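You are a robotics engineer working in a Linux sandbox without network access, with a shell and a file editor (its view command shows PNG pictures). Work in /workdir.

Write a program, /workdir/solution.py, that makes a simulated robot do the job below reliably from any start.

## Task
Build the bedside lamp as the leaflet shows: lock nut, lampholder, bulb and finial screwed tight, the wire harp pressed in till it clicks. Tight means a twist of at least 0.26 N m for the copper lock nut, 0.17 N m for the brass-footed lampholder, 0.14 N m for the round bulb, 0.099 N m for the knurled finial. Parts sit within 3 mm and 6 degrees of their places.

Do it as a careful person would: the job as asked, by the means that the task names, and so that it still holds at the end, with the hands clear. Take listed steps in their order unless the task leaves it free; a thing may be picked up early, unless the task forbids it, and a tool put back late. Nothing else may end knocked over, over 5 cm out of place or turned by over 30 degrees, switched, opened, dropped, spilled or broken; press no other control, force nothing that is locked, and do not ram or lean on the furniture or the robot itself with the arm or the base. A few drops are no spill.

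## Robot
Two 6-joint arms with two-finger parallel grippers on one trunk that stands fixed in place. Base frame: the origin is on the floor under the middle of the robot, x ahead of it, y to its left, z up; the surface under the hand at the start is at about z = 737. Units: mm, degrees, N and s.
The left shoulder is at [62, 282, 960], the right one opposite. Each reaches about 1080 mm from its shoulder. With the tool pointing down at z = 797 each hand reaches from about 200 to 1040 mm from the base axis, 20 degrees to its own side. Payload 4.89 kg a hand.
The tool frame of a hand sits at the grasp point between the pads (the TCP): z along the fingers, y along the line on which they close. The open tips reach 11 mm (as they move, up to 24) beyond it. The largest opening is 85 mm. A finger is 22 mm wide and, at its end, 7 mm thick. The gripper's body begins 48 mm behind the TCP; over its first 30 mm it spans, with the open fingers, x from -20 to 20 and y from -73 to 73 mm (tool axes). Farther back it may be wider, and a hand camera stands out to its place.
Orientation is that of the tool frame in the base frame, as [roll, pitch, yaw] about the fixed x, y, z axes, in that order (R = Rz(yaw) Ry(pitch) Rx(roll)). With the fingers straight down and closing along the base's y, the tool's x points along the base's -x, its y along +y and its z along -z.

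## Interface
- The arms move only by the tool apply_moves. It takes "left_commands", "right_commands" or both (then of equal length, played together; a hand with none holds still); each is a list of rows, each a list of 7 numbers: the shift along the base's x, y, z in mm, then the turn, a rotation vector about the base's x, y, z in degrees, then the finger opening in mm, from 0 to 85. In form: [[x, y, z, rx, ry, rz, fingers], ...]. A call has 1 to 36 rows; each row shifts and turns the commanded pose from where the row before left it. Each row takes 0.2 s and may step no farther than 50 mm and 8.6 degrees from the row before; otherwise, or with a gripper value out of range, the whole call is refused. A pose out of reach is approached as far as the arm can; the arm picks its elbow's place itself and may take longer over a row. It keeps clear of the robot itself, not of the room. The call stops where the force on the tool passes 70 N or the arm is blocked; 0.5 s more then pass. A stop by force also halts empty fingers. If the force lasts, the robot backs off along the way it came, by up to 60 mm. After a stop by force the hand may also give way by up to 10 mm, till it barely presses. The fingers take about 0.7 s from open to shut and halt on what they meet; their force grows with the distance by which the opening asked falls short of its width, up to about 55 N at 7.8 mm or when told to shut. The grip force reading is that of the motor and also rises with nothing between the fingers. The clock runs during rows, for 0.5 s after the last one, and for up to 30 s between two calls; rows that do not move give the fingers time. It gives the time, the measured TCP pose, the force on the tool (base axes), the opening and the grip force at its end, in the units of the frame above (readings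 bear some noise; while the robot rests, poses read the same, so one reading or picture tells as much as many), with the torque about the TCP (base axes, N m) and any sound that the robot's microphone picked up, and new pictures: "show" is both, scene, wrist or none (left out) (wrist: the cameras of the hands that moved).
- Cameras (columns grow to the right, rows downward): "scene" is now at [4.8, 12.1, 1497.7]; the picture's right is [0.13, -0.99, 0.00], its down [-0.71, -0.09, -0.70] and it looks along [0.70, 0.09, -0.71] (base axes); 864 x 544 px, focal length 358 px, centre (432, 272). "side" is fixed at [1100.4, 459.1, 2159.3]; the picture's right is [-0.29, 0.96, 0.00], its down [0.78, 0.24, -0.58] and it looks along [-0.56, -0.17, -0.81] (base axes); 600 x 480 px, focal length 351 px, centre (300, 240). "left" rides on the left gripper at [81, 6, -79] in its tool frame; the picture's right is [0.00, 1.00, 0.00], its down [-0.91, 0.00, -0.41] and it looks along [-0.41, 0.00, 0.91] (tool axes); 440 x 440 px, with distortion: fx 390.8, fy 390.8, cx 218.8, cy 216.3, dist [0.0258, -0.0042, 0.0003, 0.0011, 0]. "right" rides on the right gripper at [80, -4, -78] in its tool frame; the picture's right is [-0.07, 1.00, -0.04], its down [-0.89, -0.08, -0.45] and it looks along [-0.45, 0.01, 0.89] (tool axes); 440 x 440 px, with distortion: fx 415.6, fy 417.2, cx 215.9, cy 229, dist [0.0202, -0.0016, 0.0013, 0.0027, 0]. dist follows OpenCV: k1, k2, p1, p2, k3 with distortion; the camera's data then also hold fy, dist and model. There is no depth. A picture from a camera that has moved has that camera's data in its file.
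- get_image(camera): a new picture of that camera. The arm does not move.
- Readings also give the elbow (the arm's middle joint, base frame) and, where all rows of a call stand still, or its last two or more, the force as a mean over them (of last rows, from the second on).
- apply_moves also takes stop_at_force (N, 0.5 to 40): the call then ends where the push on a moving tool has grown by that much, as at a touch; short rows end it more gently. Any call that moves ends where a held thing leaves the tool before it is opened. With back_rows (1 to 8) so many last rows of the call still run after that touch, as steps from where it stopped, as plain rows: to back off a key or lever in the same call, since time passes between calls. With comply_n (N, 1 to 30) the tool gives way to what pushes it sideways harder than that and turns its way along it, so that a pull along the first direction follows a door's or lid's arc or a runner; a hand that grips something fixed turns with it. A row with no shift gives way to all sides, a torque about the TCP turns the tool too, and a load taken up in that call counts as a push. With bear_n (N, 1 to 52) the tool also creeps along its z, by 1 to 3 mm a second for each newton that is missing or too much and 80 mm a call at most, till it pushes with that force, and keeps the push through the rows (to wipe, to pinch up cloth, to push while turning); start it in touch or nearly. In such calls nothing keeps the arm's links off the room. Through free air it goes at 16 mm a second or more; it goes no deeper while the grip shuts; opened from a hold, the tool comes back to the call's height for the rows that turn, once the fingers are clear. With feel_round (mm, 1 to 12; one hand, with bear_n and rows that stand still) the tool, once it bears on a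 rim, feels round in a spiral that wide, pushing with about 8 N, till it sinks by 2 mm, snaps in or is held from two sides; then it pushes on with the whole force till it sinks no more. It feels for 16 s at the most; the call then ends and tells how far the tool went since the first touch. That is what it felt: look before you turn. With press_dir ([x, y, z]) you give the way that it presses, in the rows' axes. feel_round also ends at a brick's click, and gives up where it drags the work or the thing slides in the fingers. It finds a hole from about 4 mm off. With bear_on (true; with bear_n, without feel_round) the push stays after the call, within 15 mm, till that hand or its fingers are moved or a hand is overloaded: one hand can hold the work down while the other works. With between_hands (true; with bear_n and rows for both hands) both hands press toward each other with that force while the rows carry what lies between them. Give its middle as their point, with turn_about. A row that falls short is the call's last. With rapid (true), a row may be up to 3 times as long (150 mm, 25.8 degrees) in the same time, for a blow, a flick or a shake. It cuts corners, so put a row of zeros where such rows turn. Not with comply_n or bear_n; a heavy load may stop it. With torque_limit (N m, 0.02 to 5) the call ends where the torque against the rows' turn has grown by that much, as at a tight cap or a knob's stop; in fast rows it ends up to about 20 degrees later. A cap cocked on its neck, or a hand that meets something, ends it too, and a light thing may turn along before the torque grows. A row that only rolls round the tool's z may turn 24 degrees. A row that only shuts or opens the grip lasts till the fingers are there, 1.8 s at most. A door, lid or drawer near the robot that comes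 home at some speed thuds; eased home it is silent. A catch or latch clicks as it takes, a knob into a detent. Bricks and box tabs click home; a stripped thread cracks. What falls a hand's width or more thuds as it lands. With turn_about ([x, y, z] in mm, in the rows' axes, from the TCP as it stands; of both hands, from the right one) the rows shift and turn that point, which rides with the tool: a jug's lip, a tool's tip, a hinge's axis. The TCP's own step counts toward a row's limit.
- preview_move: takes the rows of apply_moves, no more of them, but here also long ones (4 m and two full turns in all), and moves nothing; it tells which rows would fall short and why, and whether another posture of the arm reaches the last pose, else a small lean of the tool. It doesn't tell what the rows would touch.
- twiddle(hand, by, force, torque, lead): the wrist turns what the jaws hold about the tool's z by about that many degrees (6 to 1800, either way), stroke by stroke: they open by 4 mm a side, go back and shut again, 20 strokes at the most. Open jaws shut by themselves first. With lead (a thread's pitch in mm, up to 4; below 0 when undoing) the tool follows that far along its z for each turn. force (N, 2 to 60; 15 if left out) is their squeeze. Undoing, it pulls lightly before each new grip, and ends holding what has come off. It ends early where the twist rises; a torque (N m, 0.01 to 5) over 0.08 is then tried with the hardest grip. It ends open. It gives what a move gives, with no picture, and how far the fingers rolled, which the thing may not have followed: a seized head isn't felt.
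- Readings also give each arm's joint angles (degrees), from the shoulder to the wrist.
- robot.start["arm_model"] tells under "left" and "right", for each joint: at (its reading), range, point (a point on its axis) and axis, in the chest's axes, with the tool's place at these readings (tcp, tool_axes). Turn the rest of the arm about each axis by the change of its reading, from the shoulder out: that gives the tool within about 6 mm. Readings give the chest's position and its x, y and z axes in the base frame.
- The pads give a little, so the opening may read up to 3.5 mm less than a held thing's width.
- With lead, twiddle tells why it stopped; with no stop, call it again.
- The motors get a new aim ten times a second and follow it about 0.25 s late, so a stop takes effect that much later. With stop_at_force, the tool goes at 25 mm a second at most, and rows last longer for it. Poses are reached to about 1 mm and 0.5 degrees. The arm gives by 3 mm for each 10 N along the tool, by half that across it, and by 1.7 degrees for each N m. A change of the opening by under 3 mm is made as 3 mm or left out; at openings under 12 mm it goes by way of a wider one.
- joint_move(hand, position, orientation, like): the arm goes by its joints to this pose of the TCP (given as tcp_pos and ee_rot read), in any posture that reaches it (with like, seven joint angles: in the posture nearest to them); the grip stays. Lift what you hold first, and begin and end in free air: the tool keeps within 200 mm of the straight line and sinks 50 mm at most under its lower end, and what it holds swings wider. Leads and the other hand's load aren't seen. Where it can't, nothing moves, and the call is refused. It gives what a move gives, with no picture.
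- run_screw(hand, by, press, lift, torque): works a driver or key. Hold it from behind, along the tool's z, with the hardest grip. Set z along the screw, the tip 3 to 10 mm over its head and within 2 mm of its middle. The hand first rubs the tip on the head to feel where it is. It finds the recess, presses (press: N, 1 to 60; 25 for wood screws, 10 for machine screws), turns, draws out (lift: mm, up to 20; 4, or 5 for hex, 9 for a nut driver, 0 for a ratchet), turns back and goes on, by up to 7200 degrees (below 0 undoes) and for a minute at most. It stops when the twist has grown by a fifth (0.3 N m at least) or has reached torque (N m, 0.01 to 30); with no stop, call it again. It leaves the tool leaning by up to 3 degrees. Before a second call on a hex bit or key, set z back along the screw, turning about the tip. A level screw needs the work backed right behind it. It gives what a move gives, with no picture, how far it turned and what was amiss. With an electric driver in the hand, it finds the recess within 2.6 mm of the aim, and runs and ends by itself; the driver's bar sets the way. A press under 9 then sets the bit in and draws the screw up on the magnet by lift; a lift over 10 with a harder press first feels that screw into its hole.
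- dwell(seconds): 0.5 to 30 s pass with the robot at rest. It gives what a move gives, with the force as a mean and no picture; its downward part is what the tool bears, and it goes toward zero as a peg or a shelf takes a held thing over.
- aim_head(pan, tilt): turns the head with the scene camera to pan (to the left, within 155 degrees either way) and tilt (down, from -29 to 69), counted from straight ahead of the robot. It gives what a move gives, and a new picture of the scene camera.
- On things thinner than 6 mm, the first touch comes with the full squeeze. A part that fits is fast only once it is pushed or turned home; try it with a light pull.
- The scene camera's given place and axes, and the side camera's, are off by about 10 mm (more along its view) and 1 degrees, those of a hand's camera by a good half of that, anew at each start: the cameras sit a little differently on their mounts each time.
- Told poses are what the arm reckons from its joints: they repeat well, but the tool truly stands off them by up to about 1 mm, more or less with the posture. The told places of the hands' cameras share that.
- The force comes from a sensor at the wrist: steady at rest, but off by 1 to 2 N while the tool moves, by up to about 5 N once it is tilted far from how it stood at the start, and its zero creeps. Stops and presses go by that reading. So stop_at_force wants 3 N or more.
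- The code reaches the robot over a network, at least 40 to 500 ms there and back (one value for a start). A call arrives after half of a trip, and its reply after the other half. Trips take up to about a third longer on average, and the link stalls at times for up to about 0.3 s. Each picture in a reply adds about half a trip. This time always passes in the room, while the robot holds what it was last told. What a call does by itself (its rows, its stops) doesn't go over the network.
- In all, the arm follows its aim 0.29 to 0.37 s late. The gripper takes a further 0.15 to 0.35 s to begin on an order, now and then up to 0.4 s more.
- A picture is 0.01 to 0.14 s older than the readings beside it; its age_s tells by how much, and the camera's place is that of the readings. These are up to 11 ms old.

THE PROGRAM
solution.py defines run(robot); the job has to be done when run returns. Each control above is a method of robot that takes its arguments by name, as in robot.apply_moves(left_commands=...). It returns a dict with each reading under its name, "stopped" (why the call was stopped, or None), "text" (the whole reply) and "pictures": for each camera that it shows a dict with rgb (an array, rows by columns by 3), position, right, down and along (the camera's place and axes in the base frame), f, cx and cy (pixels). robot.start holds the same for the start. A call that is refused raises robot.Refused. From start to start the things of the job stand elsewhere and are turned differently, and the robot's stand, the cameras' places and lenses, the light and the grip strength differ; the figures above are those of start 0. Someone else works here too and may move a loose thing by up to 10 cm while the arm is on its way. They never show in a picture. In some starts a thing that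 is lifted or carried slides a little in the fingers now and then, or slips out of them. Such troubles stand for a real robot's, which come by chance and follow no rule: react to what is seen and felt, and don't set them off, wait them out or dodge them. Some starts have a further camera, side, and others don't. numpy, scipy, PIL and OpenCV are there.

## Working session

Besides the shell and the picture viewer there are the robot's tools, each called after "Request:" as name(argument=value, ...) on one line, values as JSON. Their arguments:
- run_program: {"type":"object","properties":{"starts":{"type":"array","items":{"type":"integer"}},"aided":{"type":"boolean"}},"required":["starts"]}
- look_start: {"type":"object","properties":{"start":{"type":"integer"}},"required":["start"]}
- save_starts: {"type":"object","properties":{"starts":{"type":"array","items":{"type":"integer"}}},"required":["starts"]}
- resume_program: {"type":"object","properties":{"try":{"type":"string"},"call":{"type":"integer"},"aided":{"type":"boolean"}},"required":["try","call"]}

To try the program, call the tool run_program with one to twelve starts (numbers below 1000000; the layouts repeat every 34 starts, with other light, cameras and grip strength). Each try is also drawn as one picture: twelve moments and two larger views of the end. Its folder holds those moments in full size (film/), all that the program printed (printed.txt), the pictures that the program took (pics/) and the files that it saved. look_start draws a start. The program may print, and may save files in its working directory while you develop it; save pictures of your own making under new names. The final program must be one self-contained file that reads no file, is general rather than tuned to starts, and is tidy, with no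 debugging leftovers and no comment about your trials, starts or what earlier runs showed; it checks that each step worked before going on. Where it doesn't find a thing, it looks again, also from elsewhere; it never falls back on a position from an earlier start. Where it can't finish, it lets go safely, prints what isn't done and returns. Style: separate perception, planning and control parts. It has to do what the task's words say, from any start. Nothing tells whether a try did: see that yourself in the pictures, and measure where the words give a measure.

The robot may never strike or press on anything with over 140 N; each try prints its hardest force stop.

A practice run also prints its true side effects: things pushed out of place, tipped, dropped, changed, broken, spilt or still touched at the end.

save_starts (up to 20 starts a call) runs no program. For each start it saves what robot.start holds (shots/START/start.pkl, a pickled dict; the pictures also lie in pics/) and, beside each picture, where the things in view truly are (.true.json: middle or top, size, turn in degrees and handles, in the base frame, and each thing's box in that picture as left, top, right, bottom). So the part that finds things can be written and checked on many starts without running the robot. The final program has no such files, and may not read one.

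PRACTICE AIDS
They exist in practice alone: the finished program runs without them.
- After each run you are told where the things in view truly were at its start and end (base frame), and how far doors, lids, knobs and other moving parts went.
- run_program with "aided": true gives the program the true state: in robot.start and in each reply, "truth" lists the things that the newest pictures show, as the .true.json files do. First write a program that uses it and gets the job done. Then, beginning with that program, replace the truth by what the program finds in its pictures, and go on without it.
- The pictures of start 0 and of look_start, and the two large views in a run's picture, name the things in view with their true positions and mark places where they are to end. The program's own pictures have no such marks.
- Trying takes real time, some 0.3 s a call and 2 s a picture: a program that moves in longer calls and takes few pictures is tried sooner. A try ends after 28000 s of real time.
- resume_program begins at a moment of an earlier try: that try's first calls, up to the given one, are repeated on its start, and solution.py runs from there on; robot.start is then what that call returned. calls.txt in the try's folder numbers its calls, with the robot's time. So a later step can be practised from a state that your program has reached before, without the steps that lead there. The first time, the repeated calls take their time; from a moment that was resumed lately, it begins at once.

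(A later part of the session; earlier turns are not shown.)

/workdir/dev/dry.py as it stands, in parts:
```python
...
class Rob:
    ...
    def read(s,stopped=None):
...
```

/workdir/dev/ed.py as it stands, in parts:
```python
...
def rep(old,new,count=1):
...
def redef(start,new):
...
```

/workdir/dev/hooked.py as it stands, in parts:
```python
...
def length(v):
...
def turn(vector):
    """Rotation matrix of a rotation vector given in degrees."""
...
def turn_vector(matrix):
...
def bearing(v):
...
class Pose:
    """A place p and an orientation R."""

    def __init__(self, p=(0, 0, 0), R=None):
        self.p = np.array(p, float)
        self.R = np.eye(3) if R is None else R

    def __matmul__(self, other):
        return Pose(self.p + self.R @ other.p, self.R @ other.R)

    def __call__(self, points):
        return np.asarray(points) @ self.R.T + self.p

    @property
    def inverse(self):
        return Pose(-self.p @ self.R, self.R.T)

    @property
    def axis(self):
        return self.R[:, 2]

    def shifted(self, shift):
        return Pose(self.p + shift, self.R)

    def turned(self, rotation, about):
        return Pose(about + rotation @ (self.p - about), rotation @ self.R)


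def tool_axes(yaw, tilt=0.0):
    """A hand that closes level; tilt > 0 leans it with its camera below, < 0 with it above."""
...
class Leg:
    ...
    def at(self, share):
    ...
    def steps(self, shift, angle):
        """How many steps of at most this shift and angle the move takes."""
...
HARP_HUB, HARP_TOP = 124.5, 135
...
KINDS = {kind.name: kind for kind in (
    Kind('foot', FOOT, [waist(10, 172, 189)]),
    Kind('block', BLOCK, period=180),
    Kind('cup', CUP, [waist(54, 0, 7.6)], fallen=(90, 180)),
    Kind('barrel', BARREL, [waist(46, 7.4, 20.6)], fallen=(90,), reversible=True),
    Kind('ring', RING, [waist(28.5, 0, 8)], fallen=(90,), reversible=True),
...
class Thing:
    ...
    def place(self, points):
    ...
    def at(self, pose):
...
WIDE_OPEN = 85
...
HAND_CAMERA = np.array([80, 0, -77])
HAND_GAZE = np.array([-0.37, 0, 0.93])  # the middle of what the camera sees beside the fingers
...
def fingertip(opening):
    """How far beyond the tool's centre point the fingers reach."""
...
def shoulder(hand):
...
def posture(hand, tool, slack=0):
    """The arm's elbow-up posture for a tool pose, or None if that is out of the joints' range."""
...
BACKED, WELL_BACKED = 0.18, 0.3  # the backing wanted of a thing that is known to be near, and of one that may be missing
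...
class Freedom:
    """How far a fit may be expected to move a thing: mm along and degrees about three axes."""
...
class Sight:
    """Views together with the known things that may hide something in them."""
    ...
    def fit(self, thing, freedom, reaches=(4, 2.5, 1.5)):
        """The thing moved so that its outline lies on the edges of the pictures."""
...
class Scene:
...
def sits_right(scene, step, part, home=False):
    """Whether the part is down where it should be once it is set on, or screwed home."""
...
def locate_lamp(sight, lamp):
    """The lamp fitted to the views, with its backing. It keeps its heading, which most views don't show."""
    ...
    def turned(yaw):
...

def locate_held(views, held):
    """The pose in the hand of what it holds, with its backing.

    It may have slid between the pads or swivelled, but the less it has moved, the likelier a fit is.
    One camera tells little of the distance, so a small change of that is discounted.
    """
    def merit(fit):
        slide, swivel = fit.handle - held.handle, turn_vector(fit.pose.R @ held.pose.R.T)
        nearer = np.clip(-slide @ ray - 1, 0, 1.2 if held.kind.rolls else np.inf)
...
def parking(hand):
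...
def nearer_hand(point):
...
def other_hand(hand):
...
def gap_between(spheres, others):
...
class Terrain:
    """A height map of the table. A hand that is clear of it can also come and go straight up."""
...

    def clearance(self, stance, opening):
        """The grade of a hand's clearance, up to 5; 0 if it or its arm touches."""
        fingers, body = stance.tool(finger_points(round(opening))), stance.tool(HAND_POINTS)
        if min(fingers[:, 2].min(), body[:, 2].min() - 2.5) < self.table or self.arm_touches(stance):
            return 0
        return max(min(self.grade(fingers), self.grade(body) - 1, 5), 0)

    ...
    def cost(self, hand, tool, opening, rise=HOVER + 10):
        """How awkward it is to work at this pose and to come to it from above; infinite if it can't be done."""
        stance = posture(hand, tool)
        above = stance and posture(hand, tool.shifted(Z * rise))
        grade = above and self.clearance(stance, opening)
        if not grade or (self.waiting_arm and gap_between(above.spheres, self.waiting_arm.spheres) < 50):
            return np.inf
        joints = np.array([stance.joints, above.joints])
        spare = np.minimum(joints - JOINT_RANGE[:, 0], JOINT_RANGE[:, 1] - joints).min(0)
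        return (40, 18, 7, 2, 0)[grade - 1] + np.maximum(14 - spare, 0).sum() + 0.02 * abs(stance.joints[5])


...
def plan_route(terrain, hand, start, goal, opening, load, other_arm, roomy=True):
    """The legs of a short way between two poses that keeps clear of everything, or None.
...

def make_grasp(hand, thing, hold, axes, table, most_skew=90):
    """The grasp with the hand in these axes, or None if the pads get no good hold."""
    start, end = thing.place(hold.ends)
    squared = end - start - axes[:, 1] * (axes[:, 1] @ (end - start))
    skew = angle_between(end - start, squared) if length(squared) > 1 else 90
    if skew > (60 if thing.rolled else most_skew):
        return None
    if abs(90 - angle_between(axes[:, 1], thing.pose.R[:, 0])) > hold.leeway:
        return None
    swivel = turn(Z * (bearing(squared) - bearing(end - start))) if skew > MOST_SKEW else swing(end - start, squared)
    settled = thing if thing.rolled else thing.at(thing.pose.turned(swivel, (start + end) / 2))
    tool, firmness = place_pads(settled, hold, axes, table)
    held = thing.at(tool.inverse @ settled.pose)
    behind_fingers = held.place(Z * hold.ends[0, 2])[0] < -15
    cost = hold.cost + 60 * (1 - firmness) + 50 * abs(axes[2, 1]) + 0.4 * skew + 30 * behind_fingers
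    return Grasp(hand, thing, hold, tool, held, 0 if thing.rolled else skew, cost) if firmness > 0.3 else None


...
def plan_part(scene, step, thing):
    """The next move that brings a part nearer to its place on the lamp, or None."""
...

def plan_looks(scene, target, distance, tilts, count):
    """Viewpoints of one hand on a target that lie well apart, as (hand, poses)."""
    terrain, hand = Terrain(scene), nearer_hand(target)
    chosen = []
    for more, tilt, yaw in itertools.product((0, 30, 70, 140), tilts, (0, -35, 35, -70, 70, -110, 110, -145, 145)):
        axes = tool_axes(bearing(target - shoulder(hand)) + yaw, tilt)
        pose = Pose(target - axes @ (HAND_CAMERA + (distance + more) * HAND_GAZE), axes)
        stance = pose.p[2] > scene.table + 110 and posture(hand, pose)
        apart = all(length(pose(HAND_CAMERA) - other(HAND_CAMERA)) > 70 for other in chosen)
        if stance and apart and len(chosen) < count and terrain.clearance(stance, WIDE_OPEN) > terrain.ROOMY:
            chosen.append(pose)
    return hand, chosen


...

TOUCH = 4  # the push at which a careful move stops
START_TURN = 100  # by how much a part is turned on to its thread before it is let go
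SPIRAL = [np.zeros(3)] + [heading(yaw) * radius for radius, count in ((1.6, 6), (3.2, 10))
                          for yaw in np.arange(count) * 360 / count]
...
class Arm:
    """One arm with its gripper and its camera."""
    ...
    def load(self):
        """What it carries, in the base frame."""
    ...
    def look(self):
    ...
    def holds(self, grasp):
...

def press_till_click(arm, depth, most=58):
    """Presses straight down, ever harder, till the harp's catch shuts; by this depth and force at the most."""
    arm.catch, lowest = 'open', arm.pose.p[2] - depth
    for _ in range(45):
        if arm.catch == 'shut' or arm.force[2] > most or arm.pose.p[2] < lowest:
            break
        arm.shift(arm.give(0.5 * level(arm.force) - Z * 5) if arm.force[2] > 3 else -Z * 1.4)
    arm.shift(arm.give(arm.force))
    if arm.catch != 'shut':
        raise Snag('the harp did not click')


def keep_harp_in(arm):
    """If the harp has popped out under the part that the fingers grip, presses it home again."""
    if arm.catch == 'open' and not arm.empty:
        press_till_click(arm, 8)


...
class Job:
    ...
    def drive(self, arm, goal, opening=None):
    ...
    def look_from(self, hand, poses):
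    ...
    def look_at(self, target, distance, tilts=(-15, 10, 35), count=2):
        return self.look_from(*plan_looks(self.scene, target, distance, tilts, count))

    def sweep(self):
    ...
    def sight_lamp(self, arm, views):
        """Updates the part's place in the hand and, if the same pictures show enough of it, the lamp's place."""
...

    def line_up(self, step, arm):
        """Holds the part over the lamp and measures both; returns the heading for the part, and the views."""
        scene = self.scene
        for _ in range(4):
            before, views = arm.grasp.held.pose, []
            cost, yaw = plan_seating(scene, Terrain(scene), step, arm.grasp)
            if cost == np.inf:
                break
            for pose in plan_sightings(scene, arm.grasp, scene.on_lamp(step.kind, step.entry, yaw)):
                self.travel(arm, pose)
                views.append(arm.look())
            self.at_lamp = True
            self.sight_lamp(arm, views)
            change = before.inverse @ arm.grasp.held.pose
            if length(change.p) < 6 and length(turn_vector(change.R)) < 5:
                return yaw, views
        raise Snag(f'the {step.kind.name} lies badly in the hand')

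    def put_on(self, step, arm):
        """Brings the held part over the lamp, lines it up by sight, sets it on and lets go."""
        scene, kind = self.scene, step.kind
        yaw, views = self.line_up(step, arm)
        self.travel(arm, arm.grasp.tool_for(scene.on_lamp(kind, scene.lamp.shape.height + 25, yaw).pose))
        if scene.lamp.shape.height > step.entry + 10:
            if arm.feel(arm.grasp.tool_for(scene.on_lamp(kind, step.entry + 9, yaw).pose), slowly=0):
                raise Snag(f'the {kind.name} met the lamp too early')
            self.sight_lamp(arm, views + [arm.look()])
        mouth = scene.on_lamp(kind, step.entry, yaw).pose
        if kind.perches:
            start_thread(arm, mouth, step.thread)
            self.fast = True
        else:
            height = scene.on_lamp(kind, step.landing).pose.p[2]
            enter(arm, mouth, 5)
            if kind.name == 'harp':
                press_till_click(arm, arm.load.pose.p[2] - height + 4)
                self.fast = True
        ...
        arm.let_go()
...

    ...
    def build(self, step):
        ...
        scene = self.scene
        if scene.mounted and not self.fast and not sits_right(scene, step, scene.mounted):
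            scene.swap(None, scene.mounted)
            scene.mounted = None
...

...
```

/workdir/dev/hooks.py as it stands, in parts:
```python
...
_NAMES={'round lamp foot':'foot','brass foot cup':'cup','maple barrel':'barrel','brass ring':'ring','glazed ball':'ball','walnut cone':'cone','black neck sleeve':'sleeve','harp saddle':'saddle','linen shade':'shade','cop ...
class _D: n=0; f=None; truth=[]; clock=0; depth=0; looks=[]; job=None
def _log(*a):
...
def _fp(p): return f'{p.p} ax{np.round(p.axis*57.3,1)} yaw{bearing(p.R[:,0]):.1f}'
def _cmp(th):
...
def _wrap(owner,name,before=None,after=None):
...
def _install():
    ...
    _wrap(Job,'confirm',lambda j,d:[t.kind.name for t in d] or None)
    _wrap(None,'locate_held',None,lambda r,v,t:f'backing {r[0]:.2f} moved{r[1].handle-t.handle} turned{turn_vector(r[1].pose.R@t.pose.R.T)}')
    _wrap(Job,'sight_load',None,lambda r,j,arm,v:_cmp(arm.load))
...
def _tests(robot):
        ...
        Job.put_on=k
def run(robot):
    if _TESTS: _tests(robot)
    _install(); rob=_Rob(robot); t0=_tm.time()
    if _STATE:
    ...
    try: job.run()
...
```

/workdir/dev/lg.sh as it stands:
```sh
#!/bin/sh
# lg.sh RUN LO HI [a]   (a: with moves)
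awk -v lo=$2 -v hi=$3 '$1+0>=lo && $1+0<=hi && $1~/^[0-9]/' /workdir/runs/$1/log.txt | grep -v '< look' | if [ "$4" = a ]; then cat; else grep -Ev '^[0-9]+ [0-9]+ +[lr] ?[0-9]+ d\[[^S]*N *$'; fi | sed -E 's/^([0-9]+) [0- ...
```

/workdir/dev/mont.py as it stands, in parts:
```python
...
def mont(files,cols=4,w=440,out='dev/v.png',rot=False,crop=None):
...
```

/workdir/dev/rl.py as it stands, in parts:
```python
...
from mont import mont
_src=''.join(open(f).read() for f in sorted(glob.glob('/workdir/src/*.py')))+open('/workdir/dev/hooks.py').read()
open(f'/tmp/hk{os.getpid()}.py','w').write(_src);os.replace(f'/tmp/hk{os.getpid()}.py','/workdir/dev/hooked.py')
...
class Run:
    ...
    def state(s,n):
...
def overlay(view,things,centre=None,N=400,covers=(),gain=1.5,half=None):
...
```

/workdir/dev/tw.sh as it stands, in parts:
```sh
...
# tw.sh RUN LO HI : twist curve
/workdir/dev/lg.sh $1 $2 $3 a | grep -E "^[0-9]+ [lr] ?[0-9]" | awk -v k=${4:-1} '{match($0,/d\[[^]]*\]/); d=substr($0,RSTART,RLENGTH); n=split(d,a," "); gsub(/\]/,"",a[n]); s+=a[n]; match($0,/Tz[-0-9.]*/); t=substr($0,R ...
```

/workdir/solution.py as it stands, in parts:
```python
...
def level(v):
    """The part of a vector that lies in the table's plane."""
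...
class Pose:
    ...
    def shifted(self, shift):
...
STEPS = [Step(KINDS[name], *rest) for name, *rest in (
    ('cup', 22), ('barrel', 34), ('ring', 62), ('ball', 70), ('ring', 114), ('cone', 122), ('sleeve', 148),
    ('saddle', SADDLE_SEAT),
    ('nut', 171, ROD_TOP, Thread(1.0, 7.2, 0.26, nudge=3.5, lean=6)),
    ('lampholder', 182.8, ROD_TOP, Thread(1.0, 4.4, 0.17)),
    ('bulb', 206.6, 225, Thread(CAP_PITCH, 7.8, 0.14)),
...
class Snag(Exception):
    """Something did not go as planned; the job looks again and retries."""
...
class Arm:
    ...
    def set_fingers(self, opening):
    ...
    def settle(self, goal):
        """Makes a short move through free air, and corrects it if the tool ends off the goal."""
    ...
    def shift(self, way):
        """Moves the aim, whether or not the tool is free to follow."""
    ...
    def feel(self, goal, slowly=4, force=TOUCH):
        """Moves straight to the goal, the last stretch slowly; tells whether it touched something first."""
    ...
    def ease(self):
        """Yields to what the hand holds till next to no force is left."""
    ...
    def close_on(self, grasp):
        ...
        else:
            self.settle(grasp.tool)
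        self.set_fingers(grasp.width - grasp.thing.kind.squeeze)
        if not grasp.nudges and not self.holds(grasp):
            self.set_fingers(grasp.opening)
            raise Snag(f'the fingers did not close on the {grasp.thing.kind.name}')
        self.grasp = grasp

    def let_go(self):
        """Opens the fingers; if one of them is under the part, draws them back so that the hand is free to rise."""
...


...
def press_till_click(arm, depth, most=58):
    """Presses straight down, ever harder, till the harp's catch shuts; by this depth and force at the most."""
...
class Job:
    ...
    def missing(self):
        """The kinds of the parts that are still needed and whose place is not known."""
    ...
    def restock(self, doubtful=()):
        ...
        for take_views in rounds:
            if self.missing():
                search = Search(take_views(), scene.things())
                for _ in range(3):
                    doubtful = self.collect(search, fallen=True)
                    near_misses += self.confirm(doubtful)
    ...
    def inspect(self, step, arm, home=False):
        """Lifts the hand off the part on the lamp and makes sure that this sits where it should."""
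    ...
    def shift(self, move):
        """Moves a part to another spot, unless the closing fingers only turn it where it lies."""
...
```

```bash
cd /workdir && cat > /tmp/e1.py <<'E'
import sys; sys.path.insert(0,'dev')
from ed import *
redef("def plan_looks(", '''def plan_looks(scene, hand, target, distance, tilts, count):
    """Viewpoints of a hand on a target that lie well apart."""
    terrain, chosen = Terrain(scene), []
    for more, tilt, yaw in itertools.product((0, 30, 70, 140), tilts, (0, -35, 35, -70, 70, -110, 110, -145, 145)):
        axes = tool_axes(bearing(target - shoulder(hand)) + yaw, tilt)
        pose = Pose(target - axes @ (HAND_CAMERA + (distance + more) * HAND_GAZE), axes)
        stance = pose.p[2] > scene.table + 110 and posture(hand, pose)
        apart = all(length(pose(HAND_CAMERA) - other(HAND_CAMERA)) > 70 for other in chosen)
        if stance and apart and len(chosen) < count and not terrain.meets_waiting_arm(stance):
            chosen += [pose] * (terrain.clearance(stance, WIDE_OPEN) > terrain.ROOMY)
    return chosen
''')
rep('''            chosen += [pose] * (terrain.clearance(stance, WIDE_OPEN) > terrain.ROOMY)
''','''            if terrain.clearance(stance, WIDE_OPEN) > terrain.ROOMY:
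                chosen.append(pose)
''')
rep('''    def clearance(self, stance, opening):''','''    def meets_waiting_arm(self, stance):
        return self.waiting_arm and gap_between(stance.spheres, self.waiting_arm.spheres) < 50

    def clearance(self, stance, opening):''')
rep("if not grade or (self.waiting_arm and gap_between(above.spheres, self.waiting_arm.spheres) < 50):","if not grade or self.meets_waiting_arm(above):")
rep('''        return self.look_from(*plan_looks(self.scene, target, distance, tilts, count))
''','''        hand = nearer_hand(target)
        return self.look_from(hand, plan_looks(self.scene, hand, target, distance, tilts, count))
''')
rep('''def locate_held(views, held):''','''def locate_hanging(sight, harp):
    """The harp that hangs from a hand by its stud, on which it may have turned, with its backing."""
    top = harp.place(Z * HARP_TOP)
    guesses = [harp.at(harp.pose.turned(turn(harp.pose.axis * yaw), top)) for yaw in range(-24, 25, 6)]
    fits = [sight.fit(guess, Freedom((2, 2, 2), (3, 3, 5), pivot=top), (8, 4, 2.5, 1.5)) for guess in guesses]
    return max(((sight.backing(fit), fit) for fit in fits), key=first)


def locate_held(views, held):''')
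rep('''    def line_up(self, step, arm):''','''    def sight_from_aside(self, arm):
        """Lets the other hand measure the lamp and the harp over it, as the hand that holds this cannot see it."""
        scene, helper = copy.copy(self.scene), other_hand(arm.hand)
        scene.mounted, scene.waiting_arm = arm.load, posture(arm.hand, arm.pose, slack=180)
        views = self.look_from(helper, plan_looks(scene, helper, arm.load.place(Z * 30), 260, (40, 55, 25), 3))
        self.drive(self.arms[helper], parking(helper))
        lamp_backing, lamp = locate_lamp(Sight(views, [arm.load]), scene.lamp)
        backing, harp = locate_hanging(Sight(views, [lamp]), arm.load)
        if min(backing, lamp_backing) > BACKED:
            self.scene.lamp = lamp
            arm.grasp = replace(arm.grasp, held=harp.at(arm.pose.inverse @ harp.pose))

    def line_up(self, step, arm):''')
rep('''            self.sight_lamp(arm, views + [arm.look()])
''','''            self.sight_lamp(arm, views + [arm.look()])
            if kind.name == 'harp' and arm.grasp.held.pose.p[0] < -15:
                self.sight_from_aside(arm)
''')
E
python3 /tmp/e1.py; grep -n "plan_looks" dev/*.py | grep -v hooked | cut -c1-120
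python3 - <<'E'
s=open('/workdir/dev/hooks.py').read()
s=s.replace("def run(robot):\n    if _TESTS: _tests(robot)\n","""def _watch(name,others):
    f=Arm.play
    def g(arm,path,**k):
        r=f(arm,path,**k)
        if arm.grasp and arm.grasp.held.kind.name==name and arm.load.pose.p[2]>880 and arm.load.pose.p[2]<925 and (k or path[-1].p[2]<arm.pose.p[2]-1):
            T=arm.robot.get_image(camera='scene').get('truth') or []
            _D.looks.append(dict(n=-1,hand=arm.hand,tool=arm.pose,opening=0,held=None,truth=T))
            _log('WATCH',_cmp(arm.load),[(t['centre'],t.get('tilt'),t.get('yaw')) for t in T if _NAMES.get(t['name']) in others])
        return r
    Arm.play=g
def run(robot):
    if _TESTS==1: _tests(robot)
    if _TESTS==2: _watch('harp',('saddle',))
""")
s=s.replace("    _wrap(None,'locate_held'","    _wrap(None,'locate_hanging',None,lambda r,s,t:f'backing {r[0]:.2f} tips moved{r[1].pose.p-t.pose.p} turned{turn_vector(r[1].pose.R@t.pose.R.T)} {_cmp(r[1])}')\n    _wrap(None,'locate_held'")
open('/workdir/dev/hooks.py','w').write(s)
E
grep -n "TESTS" dev/build.py | cut -c1-200
cat > /tmp/t8.py <<'E'
from rl import *
R=Run('030_start59');job=R.state(669);sc=job.scene
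v=R.views(699)[0];load=v.l['held'].at(v.l['tool']@v.l['held'].pose)
sc.mounted=load;sc.waiting_arm=posture('left',v.l['tool'],180);print(H._fp(v.l['tool']),sc.waiting_arm.joints)
P=plan_looks(sc,'right',load.place(Z*30),260,(40,55,25),3);a=parking('right')
for p in P:
    print(H._fp(p),p(HAND_CAMERA),len(plan_route(Terrain(sc),'right',a,p,85,None,sc.waiting_arm.spheres) or []));a=p
E
dev/py /tmp/t8.py
```

```text
dev/built.py:1732:def plan_looks(scene, target, distance, tilts, count):
dev/built.py:2078:        return self.look_from(*plan_looks(self.scene, target, distance, tilts, count))
dev/dry_src.py:1932:def plan_looks(scene, target, distance, tilts, count):
dev/dry_src.py:2366:        return self.look_from(*plan_looks(self.scene, target, distance, tilts, count))
7:    src+=open('/workdir/dev/hooks.py').read()+f"\n_TESTS={a.get('tests')!r}\n_STOP={a.get('stop')!r}\n_CALL={call}\n_STATE={base64.b64encode(open(st,'rb').read()) if st else None!r}\n"
[ 729.5  134.6 1050.4] ax[ 21.5 -49.9 -18.2] yaw-65.7 [ -5.92  29.42 104.05 175.31  25.2  135.  ]
[ 773.56    6.22 1057.42] ax[-11.7  34.9 -43.9] yaw-71.5 [ 808.78  -98.81 1064.98] 1
[ 623.07   28.52 1022.84] ax[ 36.7  29.2 -32.9] yaw-141.5 [ 537.84  -39.37 1001.47] 1
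[ 695.04  -19.96 1022.84] ax[ 13.3  45.  -32.9] yaw-106.5 [ 664.17 -124.45 1001.47] 1
```

```bash
cd /workdir && sed -i "s/_TESTS==1/_TESTS=='1'/; s/_TESTS==2/_TESTS=='2'/" dev/hooks.py && ls runs/030_start59 | grep "state06" && python3 dev/build.py dev tests=2 stop=shade state=runs/030_start59/state0669_harp.pk | grep -v "unused local"; cat >> solution.py <<'E'
ATTEMPTS=1
E
```

```text
state0649_harp.pk
state0669_harp.pk
resume at call 669
```

Request:
resume_program(try="030_start59", call=669, aided=true)

```text
start 59: the program ran to its end; ended at 1570 s after 24 calls; force stops 0; side effects: none; picture: runs/031_start59/film.png
truly, at the start (base frame, mm): round lamp foot middle [790.0, 100.0, 827.0], turned 113.0 degrees; brass foot cup middle [809.0, -10.0, 744.0], turned -178.0 degrees; maple barrel middle [681.0, 387.0, 752.0], turned 168.0 degrees; brass ring middle [621.0, 252.0, 742.0], turned -158.0 degrees; glazed ball middle [718.0, 285.0, 759.0], turned -108.0 degrees; brass ring middle [943.0, 138.0, 742.0], turned 168.0 degrees; walnut cone middle [670.0, -61.0, 751.0], turned 72.0 degrees; black neck sleeve middle [619.0, 327.0, 745.0], turned 10.0 degrees; harp saddle middle [691.0, -189.0, 746.0], turned 83.0 degrees; linen shade middle [884.0, 331.0, 783.0], turned 100.0 degrees; copper lock nut middle [649.0, 173.0, 743.0], turned -45.0 degrees; brass-footed lampholder middle [654.0, -3.0, 753.0], turned 2.0 degrees; round bulb middle [833.0, -164.0, 755.0], turned -99.0 degrees; wire harp middle [887.0, -73.0, 806.0], turned -90.0 degrees; knurled finial middle [859.0, -220.0, 746.0], turned 118.0 degrees; lantern pane middle [631.0, 540.0, 801.0], turned -90.0 degrees
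truly, at the end (base frame, mm): round lamp foot middle [737.0, 119.0, 827.0], turned 108.0 degrees; brass foot cup middle [737.0, 119.0, 765.0], turned 147.0 degrees; maple barrel middle [737.0, 119.0, 783.0], turned -123.0 degrees; glazed ball middle [736.0, 119.0, 825.0], turned -23.0 degrees; walnut cone middle [737.0, 119.0, 865.0], turned 122.0 degrees; harp saddle middle [737.0, 119.0, 898.0], turned -156.0 degrees; linen shade middle [884.0, 331.0, 783.0], turned 100.0 degrees; brass-footed lampholder middle [737.0, 119.0, 929.0], turned -173.0 degrees; round bulb middle [737.0, 119.0, 965.0], turned -42.0 degrees; wire harp middle [732.0, -72.0, 744.0], turned -91.0 degrees; knurled finial middle [859.0, -220.0, 746.0], turned 118.0 degrees; lantern pane middle [631.0, 540.0, 801.0], turned -90.0 degrees; copper roof middle [507.0, 542.0, 768.0], turned -51.0 degrees; lantern pane middle [678.0, 540.0, 801.0], turned -90.0 degrees; lantern pane middle [714.0, 540.0, 801.0], turned -90.0 degrees; roof ball middle [601.0, 648.0, 752.0], turned 103.0 degrees
Snag: the fingers did not close on the harp.
Not done: harp, shade, finial.
calls 693 clock 1570 cpu 20
```

```bash
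cd /workdir; W=170 dev/lg.sh 031_start59 683 693 a | head -14; cat > /tmp/t9.py <<'E'
from rl import *
R=Run('031_start59');job=R.state(669);sc=job.scene
job2=R.state(693);h=[t for t in job2.scene.loose if t.kind.name=='harp'][0]
v=R.views(684,693)[-1]
g=plan_part(job2.scene,job.steps[0],h).grasp
print(g.held.place([[0,0,124.5],[0,0,135]]),fingertip(5.3),v.l['tool'].inverse(h.place([[0,0,124.5],[0,0,135]])))
mont([overlay(v,[h],centre=h.handle,half=40),overlay(v,[],centre=h.handle,half=22)],2,400)
E
dev/py /tmp/t9.py
```

```text
683 < track foot backing 0.61 hue 0.72 moved[-0.1 -0.1 -0] turned[0 0 0]
683 < locate_lamp 0.61 moved[-0.1 -0.1 -0] foot mid[736.4 118.1 868.1] tilt0.0 dir24 ERR[-0.6 -0.9 41.1] Ttilt0 Tyaw108.0
683 < turn_to_saddle 23.6 -> 23.8 true [-156.0]
683 < plan_part left harp tool [653.5 -71.6 767.3] ax[19.6 -0.1 -53.8] yaw179.8 lean66 cost60 held[-119.8 -0 71.9] goal None
683 > take left harp tool [653.5 -71.6 767.3] ax[19.6 -0.1 -53.8] yaw179.8 lean66 cost60 held[-119.8 -0 71.9]
684 l 8 d[0 0 120 0 0 0] g85.0 -> [738.3 141.9 1135.6] F[-0.3 -0.5 -0.6] Tz0.01 w85.2 0.0N 
685 l 1 d[0 0 0 0 0 0] g16.2 -> [738.4 141.9 1135.5] F[0.1 -0.3 -0.7] Tz0.01 w16.4 0.0N 
686 l15 d[-84.7 -213.3 -323.3 -6.5 -6.1 93.9] g16.2 -> [653.5 -71.8 812.4] F[-0.4 -0.2 0.8] Tz-0.03 w16.4 0.1N 
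687 < track harp backing 0.61 hue 0.91 moved[-2.4 -0.3 -0.1] turned[-0.1 -0.1 -0.8]
687 < sight_resting harp mid[724.6 -72.7 745.4] tilt85.8 dir179 ERR[-3.4 -0.7 1.4] Ttilt86 Tyaw-90.0
688 l 2 d[-2.6 0.1 0 0 0 -0.8] g16.2 -> [651.4 -71.6 812.4] F[-0.3 0.1 -0.1] Tz-0.04 w16.4 0.0N 
689 l15 d[0 0 -44.7 0 0 0] g16.2 stop4 -> [651.1 -71.8 767.7] F[-0.1 0.1 0.3] Tz-0.05 w16.4 0.0N 
690 l 1 d[0 0 0 0 0 0] g0.0 -> [651.1 -71.8 767.9] F[-0.2 0.5 0] Tz-0.07 w0.0 62.6N 
691 l 1 d[0 0 0 0 0 0] g16.2 -> [651.1 -71.8 767.8] F[-0.3 0.5 -0.4] Tz-0.07 w16.1 0.1N 
[[13.65 -0.   22.02]
 [ 4.35 -0.   18.78]] 23.9014718614554 [[ 4.18 -0.11 65.59]
 [13.16  0.07 61.56]]
```

View /workdir/dev/v.png

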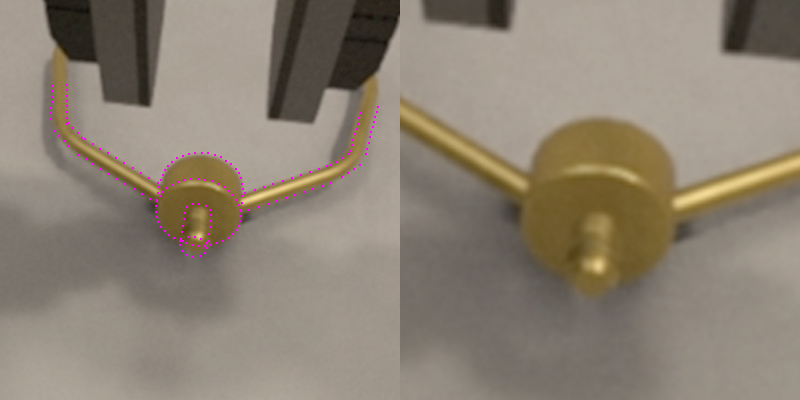

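```bash
cd /workdir && sed -n '/^def plan_screwing/,/^def plan_sightings/p' src/30_planning.py; cat > /tmp/e1.py <<'E'
import sys; sys.path.insert(0,'dev')
from ed import *
rep('''            self.settle(grasp.tool)
        self.set_fingers(grasp.width - grasp.thing.kind.squeeze)
''','''            self.settle(grasp.tool)
        if grasp.thing.kind.name == 'harp' and grasp.thing.lying:
            self.seek_hub(grasp)
        self.set_fingers(grasp.width - grasp.thing.kind.squeeze)
''')
rep('''    def let_go(self):''','''    def seek_hub(self, grasp):
        """Feels for the table beside a lying harp's short stud, and slides along this till the hub is met."""
        self.set_fingers(grasp.width + 5)
        self.feel(self.aim.shifted(-Z * 5), slowly=5)
        self.shift(Z * 1.2)
        self.shift(-level(grasp.thing.pose.axis) * 7)

    def let_go(self):''')
rep('''        if self.missing():
            raise Snag(f'the {self.missing()[0].name} is not to be seen')
''','''        if self.missing():
            self.at_lamp = len(self.steps) < len(STEPS)
            raise Snag(f'the {self.missing()[0].name} is not to be seen')
''')
E
python3 /tmp/e1.py; python3 dev/build.py dev tests=2 stop=shade state=runs/030_start59/state0669_harp.pk | grep -v "unused local"; cat >> solution.py <<'E'
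ATTEMPTS=1
press_till_click.__defaults__=(17,)
def _end(job):
    arm=job.arms['left']
    if arm.grasp:
        job.sight_from_aside(arm); arm.ease(); arm.let_go(); job.inspect(job.steps[0],arm)
Job.withdraw=_end
E
```

```text
def plan_screwing(scene, part):
    """The grasp from straight above with which a part on the lamp is turned, with the wrist rolled to its middle."""
    hand = nearer_hand(part.middle)
    axes = tool_axes(wound(hand, Pose(part.handle + Z * 15, tool_axes(0))))
    return make_grasp(hand, part, part.kind.holds[0], axes, scene.table)


def plan_sightings(scene, grasp, part):
resume at call 669
```

Request:
resume_program(try="030_start59", call=669, aided=true)

```text
start 59: the program ran to its end; ended at 1635 s after 67 calls; force stops 0; side effects: none; picture: runs/032_start59/film.png
truly, at the start (base frame, mm): round lamp foot middle [790.0, 100.0, 827.0], turned 113.0 degrees; brass foot cup middle [809.0, -10.0, 744.0], turned -178.0 degrees; maple barrel middle [681.0, 387.0, 752.0], turned 168.0 degrees; brass ring middle [621.0, 252.0, 742.0], turned -158.0 degrees; glazed ball middle [718.0, 285.0, 759.0], turned -108.0 degrees; brass ring middle [943.0, 138.0, 742.0], turned 168.0 degrees; walnut cone middle [670.0, -61.0, 751.0], turned 72.0 degrees; black neck sleeve middle [619.0, 327.0, 745.0], turned 10.0 degrees; harp saddle middle [691.0, -189.0, 746.0], turned 83.0 degrees; linen shade middle [884.0, 331.0, 783.0], turned 100.0 degrees; copper lock nut middle [649.0, 173.0, 743.0], turned -45.0 degrees; brass-footed lampholder middle [654.0, -3.0, 753.0], turned 2.0 degrees; round bulb middle [833.0, -164.0, 755.0], turned -99.0 degrees; wire harp middle [887.0, -73.0, 806.0], turned -90.0 degrees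; knurled finial middle [859.0, -220.0, 746.0], turned 118.0 degrees; lantern pane middle [631.0, 540.0, 801.0], turned -90.0 degrees
truly, at the end (base frame, mm): round lamp foot middle [737.0, 119.0, 827.0], turned 108.0 degrees; brass foot cup middle [737.0, 119.0, 765.0], turned 147.0 degrees; maple barrel middle [737.0, 119.0, 783.0], turned -123.0 degrees; glazed ball middle [736.0, 119.0, 825.0], turned -23.0 degrees; walnut cone middle [737.0, 119.0, 865.0], turned 122.0 degrees; harp saddle middle [737.0, 119.0, 898.0], turned -156.0 degrees; linen shade middle [884.0, 331.0, 783.0], turned 100.0 degrees; brass-footed lampholder middle [737.0, 119.0, 929.0], turned -173.0 degrees; round bulb middle [737.0, 119.0, 965.0], turned -42.0 degrees; wire harp middle [737.0, 119.0, 956.0], turned 23.0 degrees; knurled finial middle [859.0, -220.0, 746.0], turned 118.0 degrees; leaflet middle [1106.0, 107.0, 873.0], turned -91.0 degrees
stopped before shade
calls 736 clock 1635 cpu 18
```

```bash
cd /workdir; W=190 dev/lg.sh 032_start59 687 736 a | grep -v "track\|locate_held\| r[ 0-9]* d\[" | sed 's/ g[0-9.]* / /; s/Tz[-0-9.]* //; s/harp mid//' | tail -48
```

```text
688 l 2 d[-2.5 0 0 0 0 -0.7] -> [650.8 -71.3 811.8] F[0.2 0.4 0.2] w16.4 0.0N 
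689 l15 d[0 0 -44.7 0 0 0] stop4 -> [650.6 -71.5 767.5] F[-0.3 -0.2 0.3] w16.4 0.0N 
690 l 1 d[0 0 0 0 0 0] -> [650.6 -71.5 767.5] F[-0.4 -0.1 0.5] w10.5 0.3N 
691 l 6 d[0 0 -5 0 0 0] stop4 -> [650.6 -71.8 764.8] F[-0.7 -0.9 1] w10.5 0.1N STOP:row 6 (left touch
692 l 3 d[0 0 1.2 0 0 0] -> [650.5 -71.7 765.6] F[-0.9 -0.1 0.8] w10.5 0.1N 
693 l 4 d[7 -0.1 0 0 0 0] -> [657.6 -71.4 765.8] F[-0.9 -0.2 0.7] w10.5 0.1N 
694 l 1 d[0 0 0 0 0 0] -> [657.5 -71.4 765.7] F[-0.6 -0.1 1] w5.3 69.6N 
695 l 7 d[0 0 45 0 0 0] -> [657.2 -71.3 810.9] F[-0.1 -0.5 -0.6] w5.3 69.3N 
695 > put_on 
696 l36 d[48.2 142 350.8 -60.4 40.3 113.9] -> [705.9 70 1161.5] F[-1.1 -0.7 -2.3] w5.3 69.4N 
697 l 7 d[42.7 126 0 0 0 0] -> [748.9 196.7 1161.5] F[-1.6 -0.8 -2.6] w5.3 69.5N 
699 l 6 d[-77.1 -33.4 0 0 0 0] -> [671.6 163.2 1161.2] F[-1.2 -0.1 -2.4] w5.3 69.2N 
700 < sight_load [678 147.7 1086] tilt0.2 dir24 ERR[-2 2.7 -1] Ttilt3 Tyaw23.0
700 < locate_lamp 0.21 moved[-0.1 0.2 -0] foot mid[736.4 118.4 868.1] tilt0.0 dir24 ERR[-0.6 -0.6 41.1] Ttilt0 Tyaw108.0
701 l 6 d[58.3 -28.9 -1.5 0 0 0] -> [730 133.8 1160.2] F[-1.4 -0.9 -2.3] w5.3 69.5N 
702 l25 d[0 0 -107.7 0 0 0] stop4 -> [729.9 133.7 1052.4] F[-1.7 -0.6 -2.1] w5.3 69.6N 
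703 WATCH [736.4 118.2 977.2] tilt0.2 dir24 ERR[-1.6 2.2 0.2] Ttilt3 Tyaw23.0 [([737.0, 119.0, 898.0], 0, -156.0)]
704 < sight_load [736.4 118.2 977.2] tilt0.2 dir24 ERR[-1.6 2.2 0.2] Ttilt3 Tyaw23.0
704 < locate_lamp 0.21 moved[-0 0 -0] foot mid[736.3 118.4 868.1] tilt0.0 dir24 ERR[-0.7 -0.6 41.1] Ttilt0 Tyaw108.0
713 < locate_lamp 0.53 moved[0.8 0.6 0.7] foot mid[737.2 119 868.8] tilt0.0 dir24 ERR[0.2 -0 41.8] Ttilt0 Tyaw108.0
713 < locate_hanging backing 0.64 tips moved[2.9 -4.9 2.2] turned[-2.4 -1.3 -0.4] [737.9 116 979.2] tilt2.7 dir23 ERR[-0.1 -0 2.2] Ttilt3 Tyaw23.0
713 > enter [737.2 119 905.9] ax[0 0 57.3] yaw23.8
714 l 3 d[0 0 0 0 0 0] -> [729.9 133.7 1052.4] F[-1.2 -0.6 -2.6] w5.3 69.3N 
715 l 3 d[0.9 -0.4 -6 2.4 1.2 0.4] -> [730.8 133.6 1046.4] F[-1.4 -0.6 -1.9] w5.3 69.4N 
716 l10 d[0 0 -8 0 0 0] stop4 -> [730.9 133.6 1038.5] F[-1.4 -0.5 -1.7] w5.3 69.3N 
717 WATCH [737.6 119.1 964.6] tilt0.1 dir24 ERR[-0.4 0.1 1.6] Ttilt0 Tyaw24.0 [([737.0, 119.0, 898.0], 0, -156.0)]
717 < enter at [0.5 -0.1 -5]
717 > press_till_click 
718 l 3 d[0 0 -1.4 0 0 0] -> [731 133.5 1036.9] F[-1.2 -0.5 -1.9] w5.3 69.8N 
719 l 3 d[0 0 -1.4 0 0 0] -> [730.9 133.3 1036] F[-1.3 -1 -2.6] w5.3 69.5N 
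720 l 3 d[0 0 -1.4 0 0 0] -> [730.7 133.6 1034.2] F[-1.5 -1 -2.2] w5.3 69.3N 
721 l 3 d[0 0 -1.4 0 0 0] -> [730.8 133.5 1033.2] F[-1.6 -1 -1.4] w5.3 68.9N 
722 l 3 d[0 0 -1.4 0 0 0] -> [730.5 133.7 1033] F[-2 -0.8 2.7] w5.3 69.3N 
723 WATCH [737.4 119.1 959.2] tilt0.3 dir24 ERR[-0.6 0.1 2.2] Ttilt0 Tyaw23.0 [([737.0, 119.0, 898.0], 0, -156.0)]
724 l 3 d[0.1 -0.3 -1 0 0 0] -> [730.3 133.7 1032.9] F[-1.4 -0.7 5.2] w5.3 68.9N 
725 WATCH [737.2 119 959.1] tilt0.4 dir24 ERR[0.2 0 2.1] Ttilt0 Tyaw23.0 [([737.0, 119.0, 898.0], 0, -156.0)]
726 l 3 d[0.1 -0.3 -1 0 0 0] -> [730.6 133.2 1032.9] F[-0.7 0.3 6.6] w5.3 69.1N 
727 WATCH [737.6 118.5 959.1] tilt0.4 dir24 ERR[0.6 -0.5 2.1] Ttilt0 Tyaw23.0 [([737.0, 119.0, 898.0], 0, -156.0)]
728 l 3 d[0.2 -0.2 -1 0 0 0] -> [730.4 133.4 1032.8] F[-0.3 -0.4 7.5] w5.3 69.0N 
729 WATCH [737.4 118.6 959] tilt0.5 dir24 ERR[0.4 -0.4 2] Ttilt0 Tyaw23.0 [([737.0, 119.0, 898.0], 0, -156.0)]
730 l 3 d[0.2 -0.3 -1 0 0 0] -> [730.4 133.4 1031.9] F[-4.1 1.5 7.6] w5.3 69.5N heard: snap
731 WATCH [737.3 118.6 958.1] tilt0.4 dir24 ERR[0.3 -0.4 2.1] Ttilt0 Tyaw23.0 [([737.0, 119.0, 898.0], 0, -156.0)]
732 l 3 d[-0.9 1.4 2.3 0 0 0] -> [730.1 133.5 1031.9] F[-0.2 -0.8 3] w5.3 69.4N 
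733 WATCH [737.2 118.6 958.1] tilt0.6 dir24 ERR[0.2 -0.4 2.1] Ttilt0 Tyaw23.0 [([737.0, 119.0, 898.0], 0, -156.0)]
733 < press_till_click None
734 l 1 d[0 0 0 0 0 0] -> [730 133.6 1031.9] F[-0.9 -0.7 -2.1] w16.1 0.1N 
735 l 7 d[0 0 45 0 0 0] -> [730.6 133.5 1074.7] F[-0.7 -0.2 -2.1] w16.1 0.0N 
736 < find_on_lamp 0.57 over seat 0.9 [736.3 118.4 958.8] tilt0.8 dir23 ERR[-0.7 -0.6 2.8] Ttilt0 Tyaw23.0
```

```bash
cd /workdir && cat > /tmp/e1.py <<'E'
import sys; sys.path.insert(0,'dev')
from ed import *
rep('''    @property
    def nudges(self):''','''    @property
    def by_stud(self):
        """Whether it takes the harp by its stud, on which this swivels and slips easily."""
        return self.hold is KINDS['harp'].holds[1]

    @property
    def nudges(self):''')
rep("if kind.name == 'harp' and arm.grasp.held.pose.p[0] < -15:","if arm.grasp.by_stud or (kind.name == 'harp' and behind_fingers(arm.grasp.held.pose.p)):")
rep('''    behind_fingers = held.place(Z * hold.ends[0, 2])[0] < -15
    cost = hold.cost + 60 * (1 - firmness) + 50 * abs(axes[2, 1]) + 0.4 * skew + 30 * behind_fingers
''','''    hidden = behind_fingers(held.place(Z * hold.ends[0, 2]))
    cost = hold.cost + 60 * (1 - firmness) + 50 * abs(axes[2, 1]) + 0.4 * skew + 30 * hidden
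''')
rep('''def make_grasp(''','''def behind_fingers(point):
    """Whether the fingers hide this point of the tool's frame from the hand's camera."""
    return point[0] < -15


def make_grasp(''')
rep("press_till_click(arm, arm.load.pose.p[2] - height + 4)","press_till_click(arm, arm.load.pose.p[2] - height + 4, 22 if arm.grasp.by_stud else FIRM_PUSH)")
rep("def press_till_click(arm, depth, most=58):","def press_till_click(arm, depth, most):")
rep("press_till_click(arm, 8)","press_till_click(arm, 8, FIRM_PUSH)")
rep("TOUCH = 4  # the push at which a careful move stops\n","TOUCH = 4  # the push at which a careful move stops\nFIRM_PUSH = 58  # the most that is tried on a catch\n")
rep("if grasp.thing.kind.name == 'harp' and grasp.thing.lying:","if grasp.by_stud and grasp.thing.lying:")
rep('''"""Lets the other hand measure the lamp and the harp over it, as the hand that holds this cannot see it."""''','''"""Lets the other hand measure the lamp and the harp over it, where the hand that holds this sees too little."""''')
rep('''"""The harp that hangs from a hand by its stud, on which it may have turned, with its backing."""''','''"""The harp that hangs from a hand, in which it may have swivelled, with its backing."""''')
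rep('''        if scene.mounted and not self.fast and not sits_right(scene, step, scene.mounted):
''','''        stays = self.fast or (step.kind.name != 'harp' and sits_right(scene, step, scene.mounted))
        if scene.mounted and not stays:
''')
E
python3 /tmp/e1.py; dev/py dev/falls.py 2>&1 | tail -22 | cut -c1-170
```

```text
028_start59 76 cup 739.5 [([719.0, 452.0], 180, 738.0)]
028_start60 57 cup 734.0 [([687.0, 130.0], 0, 734.0)]
028_start60 97 cup 734.0 [([674.0, 240.0], 0, 734.0)]
028_start60 156 cup 734.0 [([650.0, 249.0], 0, 734.0)]
028_start60 499 lampholder 734.0 [([674.0, -140.0], 90, 727.0)]
028_start60 575 lampholder 734.0 [([653.0, -184.0], 90, 728.0)]
028_start60 912 finial 734.0 [([734.0, -21.0], 99, 727.0)]
028_start60 944 finial 734.0 [([652.0, -180.0], 0, 733.0)]
028_start63 416 lampholder 743.0 [([734.0, 296.0], 90, 737.0)]
028_start63 448 lampholder 743.0 [([664.0, -152.0], 0, 743.0)]
028_start65 71 cup 744.7 [([885.0, 155.0], 180, 744.0)]
029_start59 242 saddle 739.6 [([690.0, -187.0], 0, 738.0)]
029_start59 620 harp 739.6 [([837.0, -105.0], 100, 724.0)]
029_start66 150 ball 750.3 [([661.0, 84.0], 0, 750.0)]
029_start67 56 cup 732.2 [([720.0, -18.0], 0, 733.0)]
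030_start59 375 lampholder 739.7 [([647.0, -180.0], 66, 763.0)]
030_start59 769 harp 739.7 [([772.0, 90.0], 10, 880.0)]
030_start67 194 ring 732.6 [([714.0, 37.0], 0, 790.0), ([667.0, -149.0], 0, 732.0)]
030_start67 211 ring 732.6 [([714.0, 37.0], 0, 790.0), ([653.0, -149.0], 0, 732.0)]
030_start76 617 bulb 738.4 [([728.0, 107.0], 0, 944.0)]
030_start77 128 ring 737.2 [([721.0, 128.0], 0, 736.0), ([658.0, -208.0], 90, 732.0)]
030_start77 210 ring 737.2 [([727.0, 101.0], 0, 736.0), ([897.0, 47.0], 0, 793.0)]
```

```bash
cd /workdir && python3 dev/build.py plain | grep -v "unused local"; awk 'length>120 {print FILENAME":"FNR": "$0}' src/*.py
```

```text
unused: {'Step'}
long lines: [529, 1072, 1126, 1248, 1936, 1987, 2205, 2397, 2872]
src/20_perception.py:9: BACKED, WELL_BACKED = 0.18, 0.3  # the backing wanted of a thing that is known to be near, and of one that may be missing
src/20_perception.py:552:         best = sorted(best + [(merit(guess), guess) for guess in guesses if guess.pose.p[2] > table - 3], key=first)[-3:]
src/20_perception.py:606:             if gap < within and all(length(thing.pose.p - other.pose.p) > 2.5 or not np.allclose(thing.pose.R, other.pose.R)
src/20_perception.py:728:         table, scale = np.mean([adjust(camera, views, standing, self.things()) for camera, views in by_camera.items()], 0)
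src/30_planning.py:552:     options = [(grasp.cost + 0.2 * grasp.lean + max(terrain.cost(grasp.hand, grasp.tool.shifted(way * share), grasp.opening)
src/30_planning.py:603:         poses += [nearer for back in range(0, 120, 15) for nearer in [pose.shifted(-X * back)] if posture(hand, nearer)][:1]
src/40_control.py:211:     """Feeds the held part in by this depth from the pose at which it meets its counterpart, feeling round if it must."""
src/50_job.py:50:         rise = max((up for up in range(15, HOVER + 1, 10) if posture(arm.hand, arm.pose.shifted(Z * up), 3)), default=10)
src/50_job.py:525:         print('Not done: ' + ', '.join(step.kind.name for step in self.steps) + '.' if self.steps else 'The lamp is built.')
```

```bash
cd /workdir && sed -n 1,12p src/20_perception.py; sed -n '/^def plan_site/,/^def plan_screwing/p' src/30_planning.py; sed -n '/^class Scene/,/^def sight_resting/p' src/20_perception.py; sed -n 1,30p src/00_head.py
```

```text
# ======================================================================================
# Perception
# ======================================================================================

LIKELY, SURE = 0.14, 0.42  # scores from which a find counts at all, and from which it needs no second look
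CONFIRMED = 0.26  # the score wanted of a close look
BACKED, WELL_BACKED = 0.18, 0.3  # the backing wanted of a thing that is known to be near, and of one that may be missing
COMPASS = np.array([heading(yaw)[:2] for yaw in range(0, 180, 15)])
APPARENT_SCALE = 0.995  # blurred edges make a part look this much smaller than it is

def plan_site(scene):
    """A spot for the lamp within a hand's working reach, and the parts that are in the way; or None, []."""
    lamp, radius = scene.lamp, FOOT_RADIUS * scene.scale
    parts = [thing for thing in scene.loose if thing.kind.name != 'harp']
    fixtures = Terrain(scene, lamp, *parts)
    spots = table_spots(scene, radius + 5) if scene.site is None else scene.site[None]
    options = [(np.inf, None, [])]
    for spot, near, far in zip(spots, *reach_of(spots)):
        lane = np.linspace(lamp.pose.p, spot, 24)
        room = fixtures.room(lane) - radius
        if near < WORKING_REACH - 8 and far < 960 and room[-1] > 25 and room.min() > min(6, room[0] - 2):
            gaps = {part: cdist(lane[:, :2], part.footprint[:, 0]).min(1) - radius for part in parts}
            in_way = [part for part, gap in gaps.items() if gap.min() < min(8, gap[0] - 1)
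                      or gap[-1] < (65 if part.lying or part.kind.perches or part.kind.name == 'saddle' else 28)]
            cost = 0.4 * max(far - 850, 0) + 0.1 * length(spot - lamp.pose.p) + 0.5 * max(60 - room[-1], 0)
            options.append((cost + sum(25 + part.reach for part in in_way), spot, in_way))
    return min(options, key=first)[1:]


def plan_sliding(scene, site):
    """The grasp on the lamp's rod with which it can be taken straight to the site, or None."""
    terrain, way = Terrain(scene, scene.lamp), (site - scene.lamp.pose.p) * [1, 1, 0]
    options = [(grasp.cost + 0.2 * grasp.lean + max(terrain.cost(grasp.hand, grasp.tool.shifted(way * share), grasp.opening)
                                                    for share in (0.25, 0.5, 0.75, 1)), grasp)
               for grasp in plan_grasps(scene, scene.lamp)]
    return min([(np.inf, None), *options], key=first)[1]


def plan_screwing(scene, part):
class Scene:
    """What is known of the table: the loose parts, the lamp as far as it is built and the fixtures."""

    def __init__(self):
        self.table, self.scale = 737, 0.975  # first guesses, till they are measured
        self.leaflet = self.block = self.lamp = None
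        self.mounted = None  # the part of the present step, once it is or may be on the lamp
        self.loose = []
        self.mistaken = []  # finds that a close look did not bear out
        self.fumbled = []  # tool poses at which a grasp has failed
        self.surroundings = None  # height map of what stands beside the kit
        self.site = None  # where the lamp is about to be moved
        self.waiting_arm = None  # posture of an arm that holds something aside

    def things(self, *without):
        return [thing for thing in (self.leaflet, self.block, self.lamp, *self.loose) if thing and thing not in without]

    @property
    def bench(self):
        """The frame of the work place."""
        return Pose(self.block.pose.p, turn(Z * wrap(bearing(self.block.pose.R[:, 1]), 180)))

    def may_hold_parts(self, point, margin=0):
        """Whether the point is on this kit's part of the bench and not behind its leaflet."""
        across, _, before = self.leaflet.pose.inverse(point) if self.leaflet else (0, 0, 0)
        if before < -margin - 15 and abs(across) < self.leaflet.reach / 2:
            return False
        if not self.block:
            return abs(across) < 470 + margin and 420 - margin < point[0] < 1150 + margin
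        place = self.bench.inverse(point)[:2]
        return (place > OWN_BENCH[0] - margin).all() and (place < OWN_BENCH[1] + margin).all()

    def swap(self, old, new):
        self.loose = [thing for thing in self.loose if thing is not old] + ([new] if new else [])

    @contextmanager
    def trying(self, tool):
        """Keeps the tool pose in mind as a bad one unless what is tried goes well."""
        self.fumbled.append(tool)
        yield
        self.fumbled.remove(tool)

    def refine(self, by_camera):
        """Settles the cameras' mounts, the table's height and the kit's scale, and fits everything anew."""
        standing = [self.lamp] + [thing for thing in self.loose if not thing.lying and thing.kind.period != 180]
        table, scale = np.mean([adjust(camera, views, standing, self.things()) for camera, views in by_camera.items()], 0)
        views = [view for own in by_camera.values() for view in own]

        def anew(thing):
            start = Thing(thing.kind, thing.pose.shifted(Z * (table - self.table)), scale / APPARENT_SCALE)
            return Sight(views, self.things(thing)).fit(start, resting_freedom(thing))

        self.lamp, self.block, *self.loose = [anew(thing) for thing in (self.lamp, self.block, *self.loose)]
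        self.table, self.scale = table, scale / APPARENT_SCALE

    def on_lamp(self, kind, height, yaw=0.0):
        """A part of this kind on the lamp's axis, at a nominal height."""
        place = np.r_[self.lamp.pose.p[:2], self.lamp.pose.p[2] + height * self.scale]
        return Thing(kind, Pose(place, self.lamp.pose.R @ turn(Z * yaw)), self.scale)

    def lamp_with(self, kind, height, axes):
        """The lamp with one more part. The first part that isn't round gives the lamp its heading."""
        lamp = self.lamp
        pose = lamp.pose if lamp.kind.period else Pose(lamp.pose.p, turn(Z * bearing(axes[:, 0])))
        part = kind.shape.solid(Pose(Z * height, turn(Z * bearing(pose.R.T @ axes[:, 0]))))
        return Thing(replace(lamp.kind, shape=Shape(lamp.shape.solid(), part), period=lamp.kind.period or kind.period),
                     pose, lamp.scale)


def sight_resting(sight, thing):
"""Builds the bedside lamp with a two-armed robot.

Sections: geometry, models (parts, hand, arm), perception, planning, control and the job.
Units are mm, degrees, N and N m; poses are in the robot's base frame unless said otherwise.
"""
import copy
import heapq
import itertools
import re
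from collections import Counter
from contextlib import contextmanager
from dataclasses import dataclass, field, replace
from functools import cached_property, lru_cache, partial

import cv2
import numpy as np
from scipy.ndimage import median_filter
from scipy.optimize import least_squares
from scipy.spatial.distance import cdist
from scipy.spatial.transform import Rotation

# ======================================================================================
# Geometry
# ======================================================================================

X, Y, Z = np.eye(3)


def first(pair):
    return pair[0]
```

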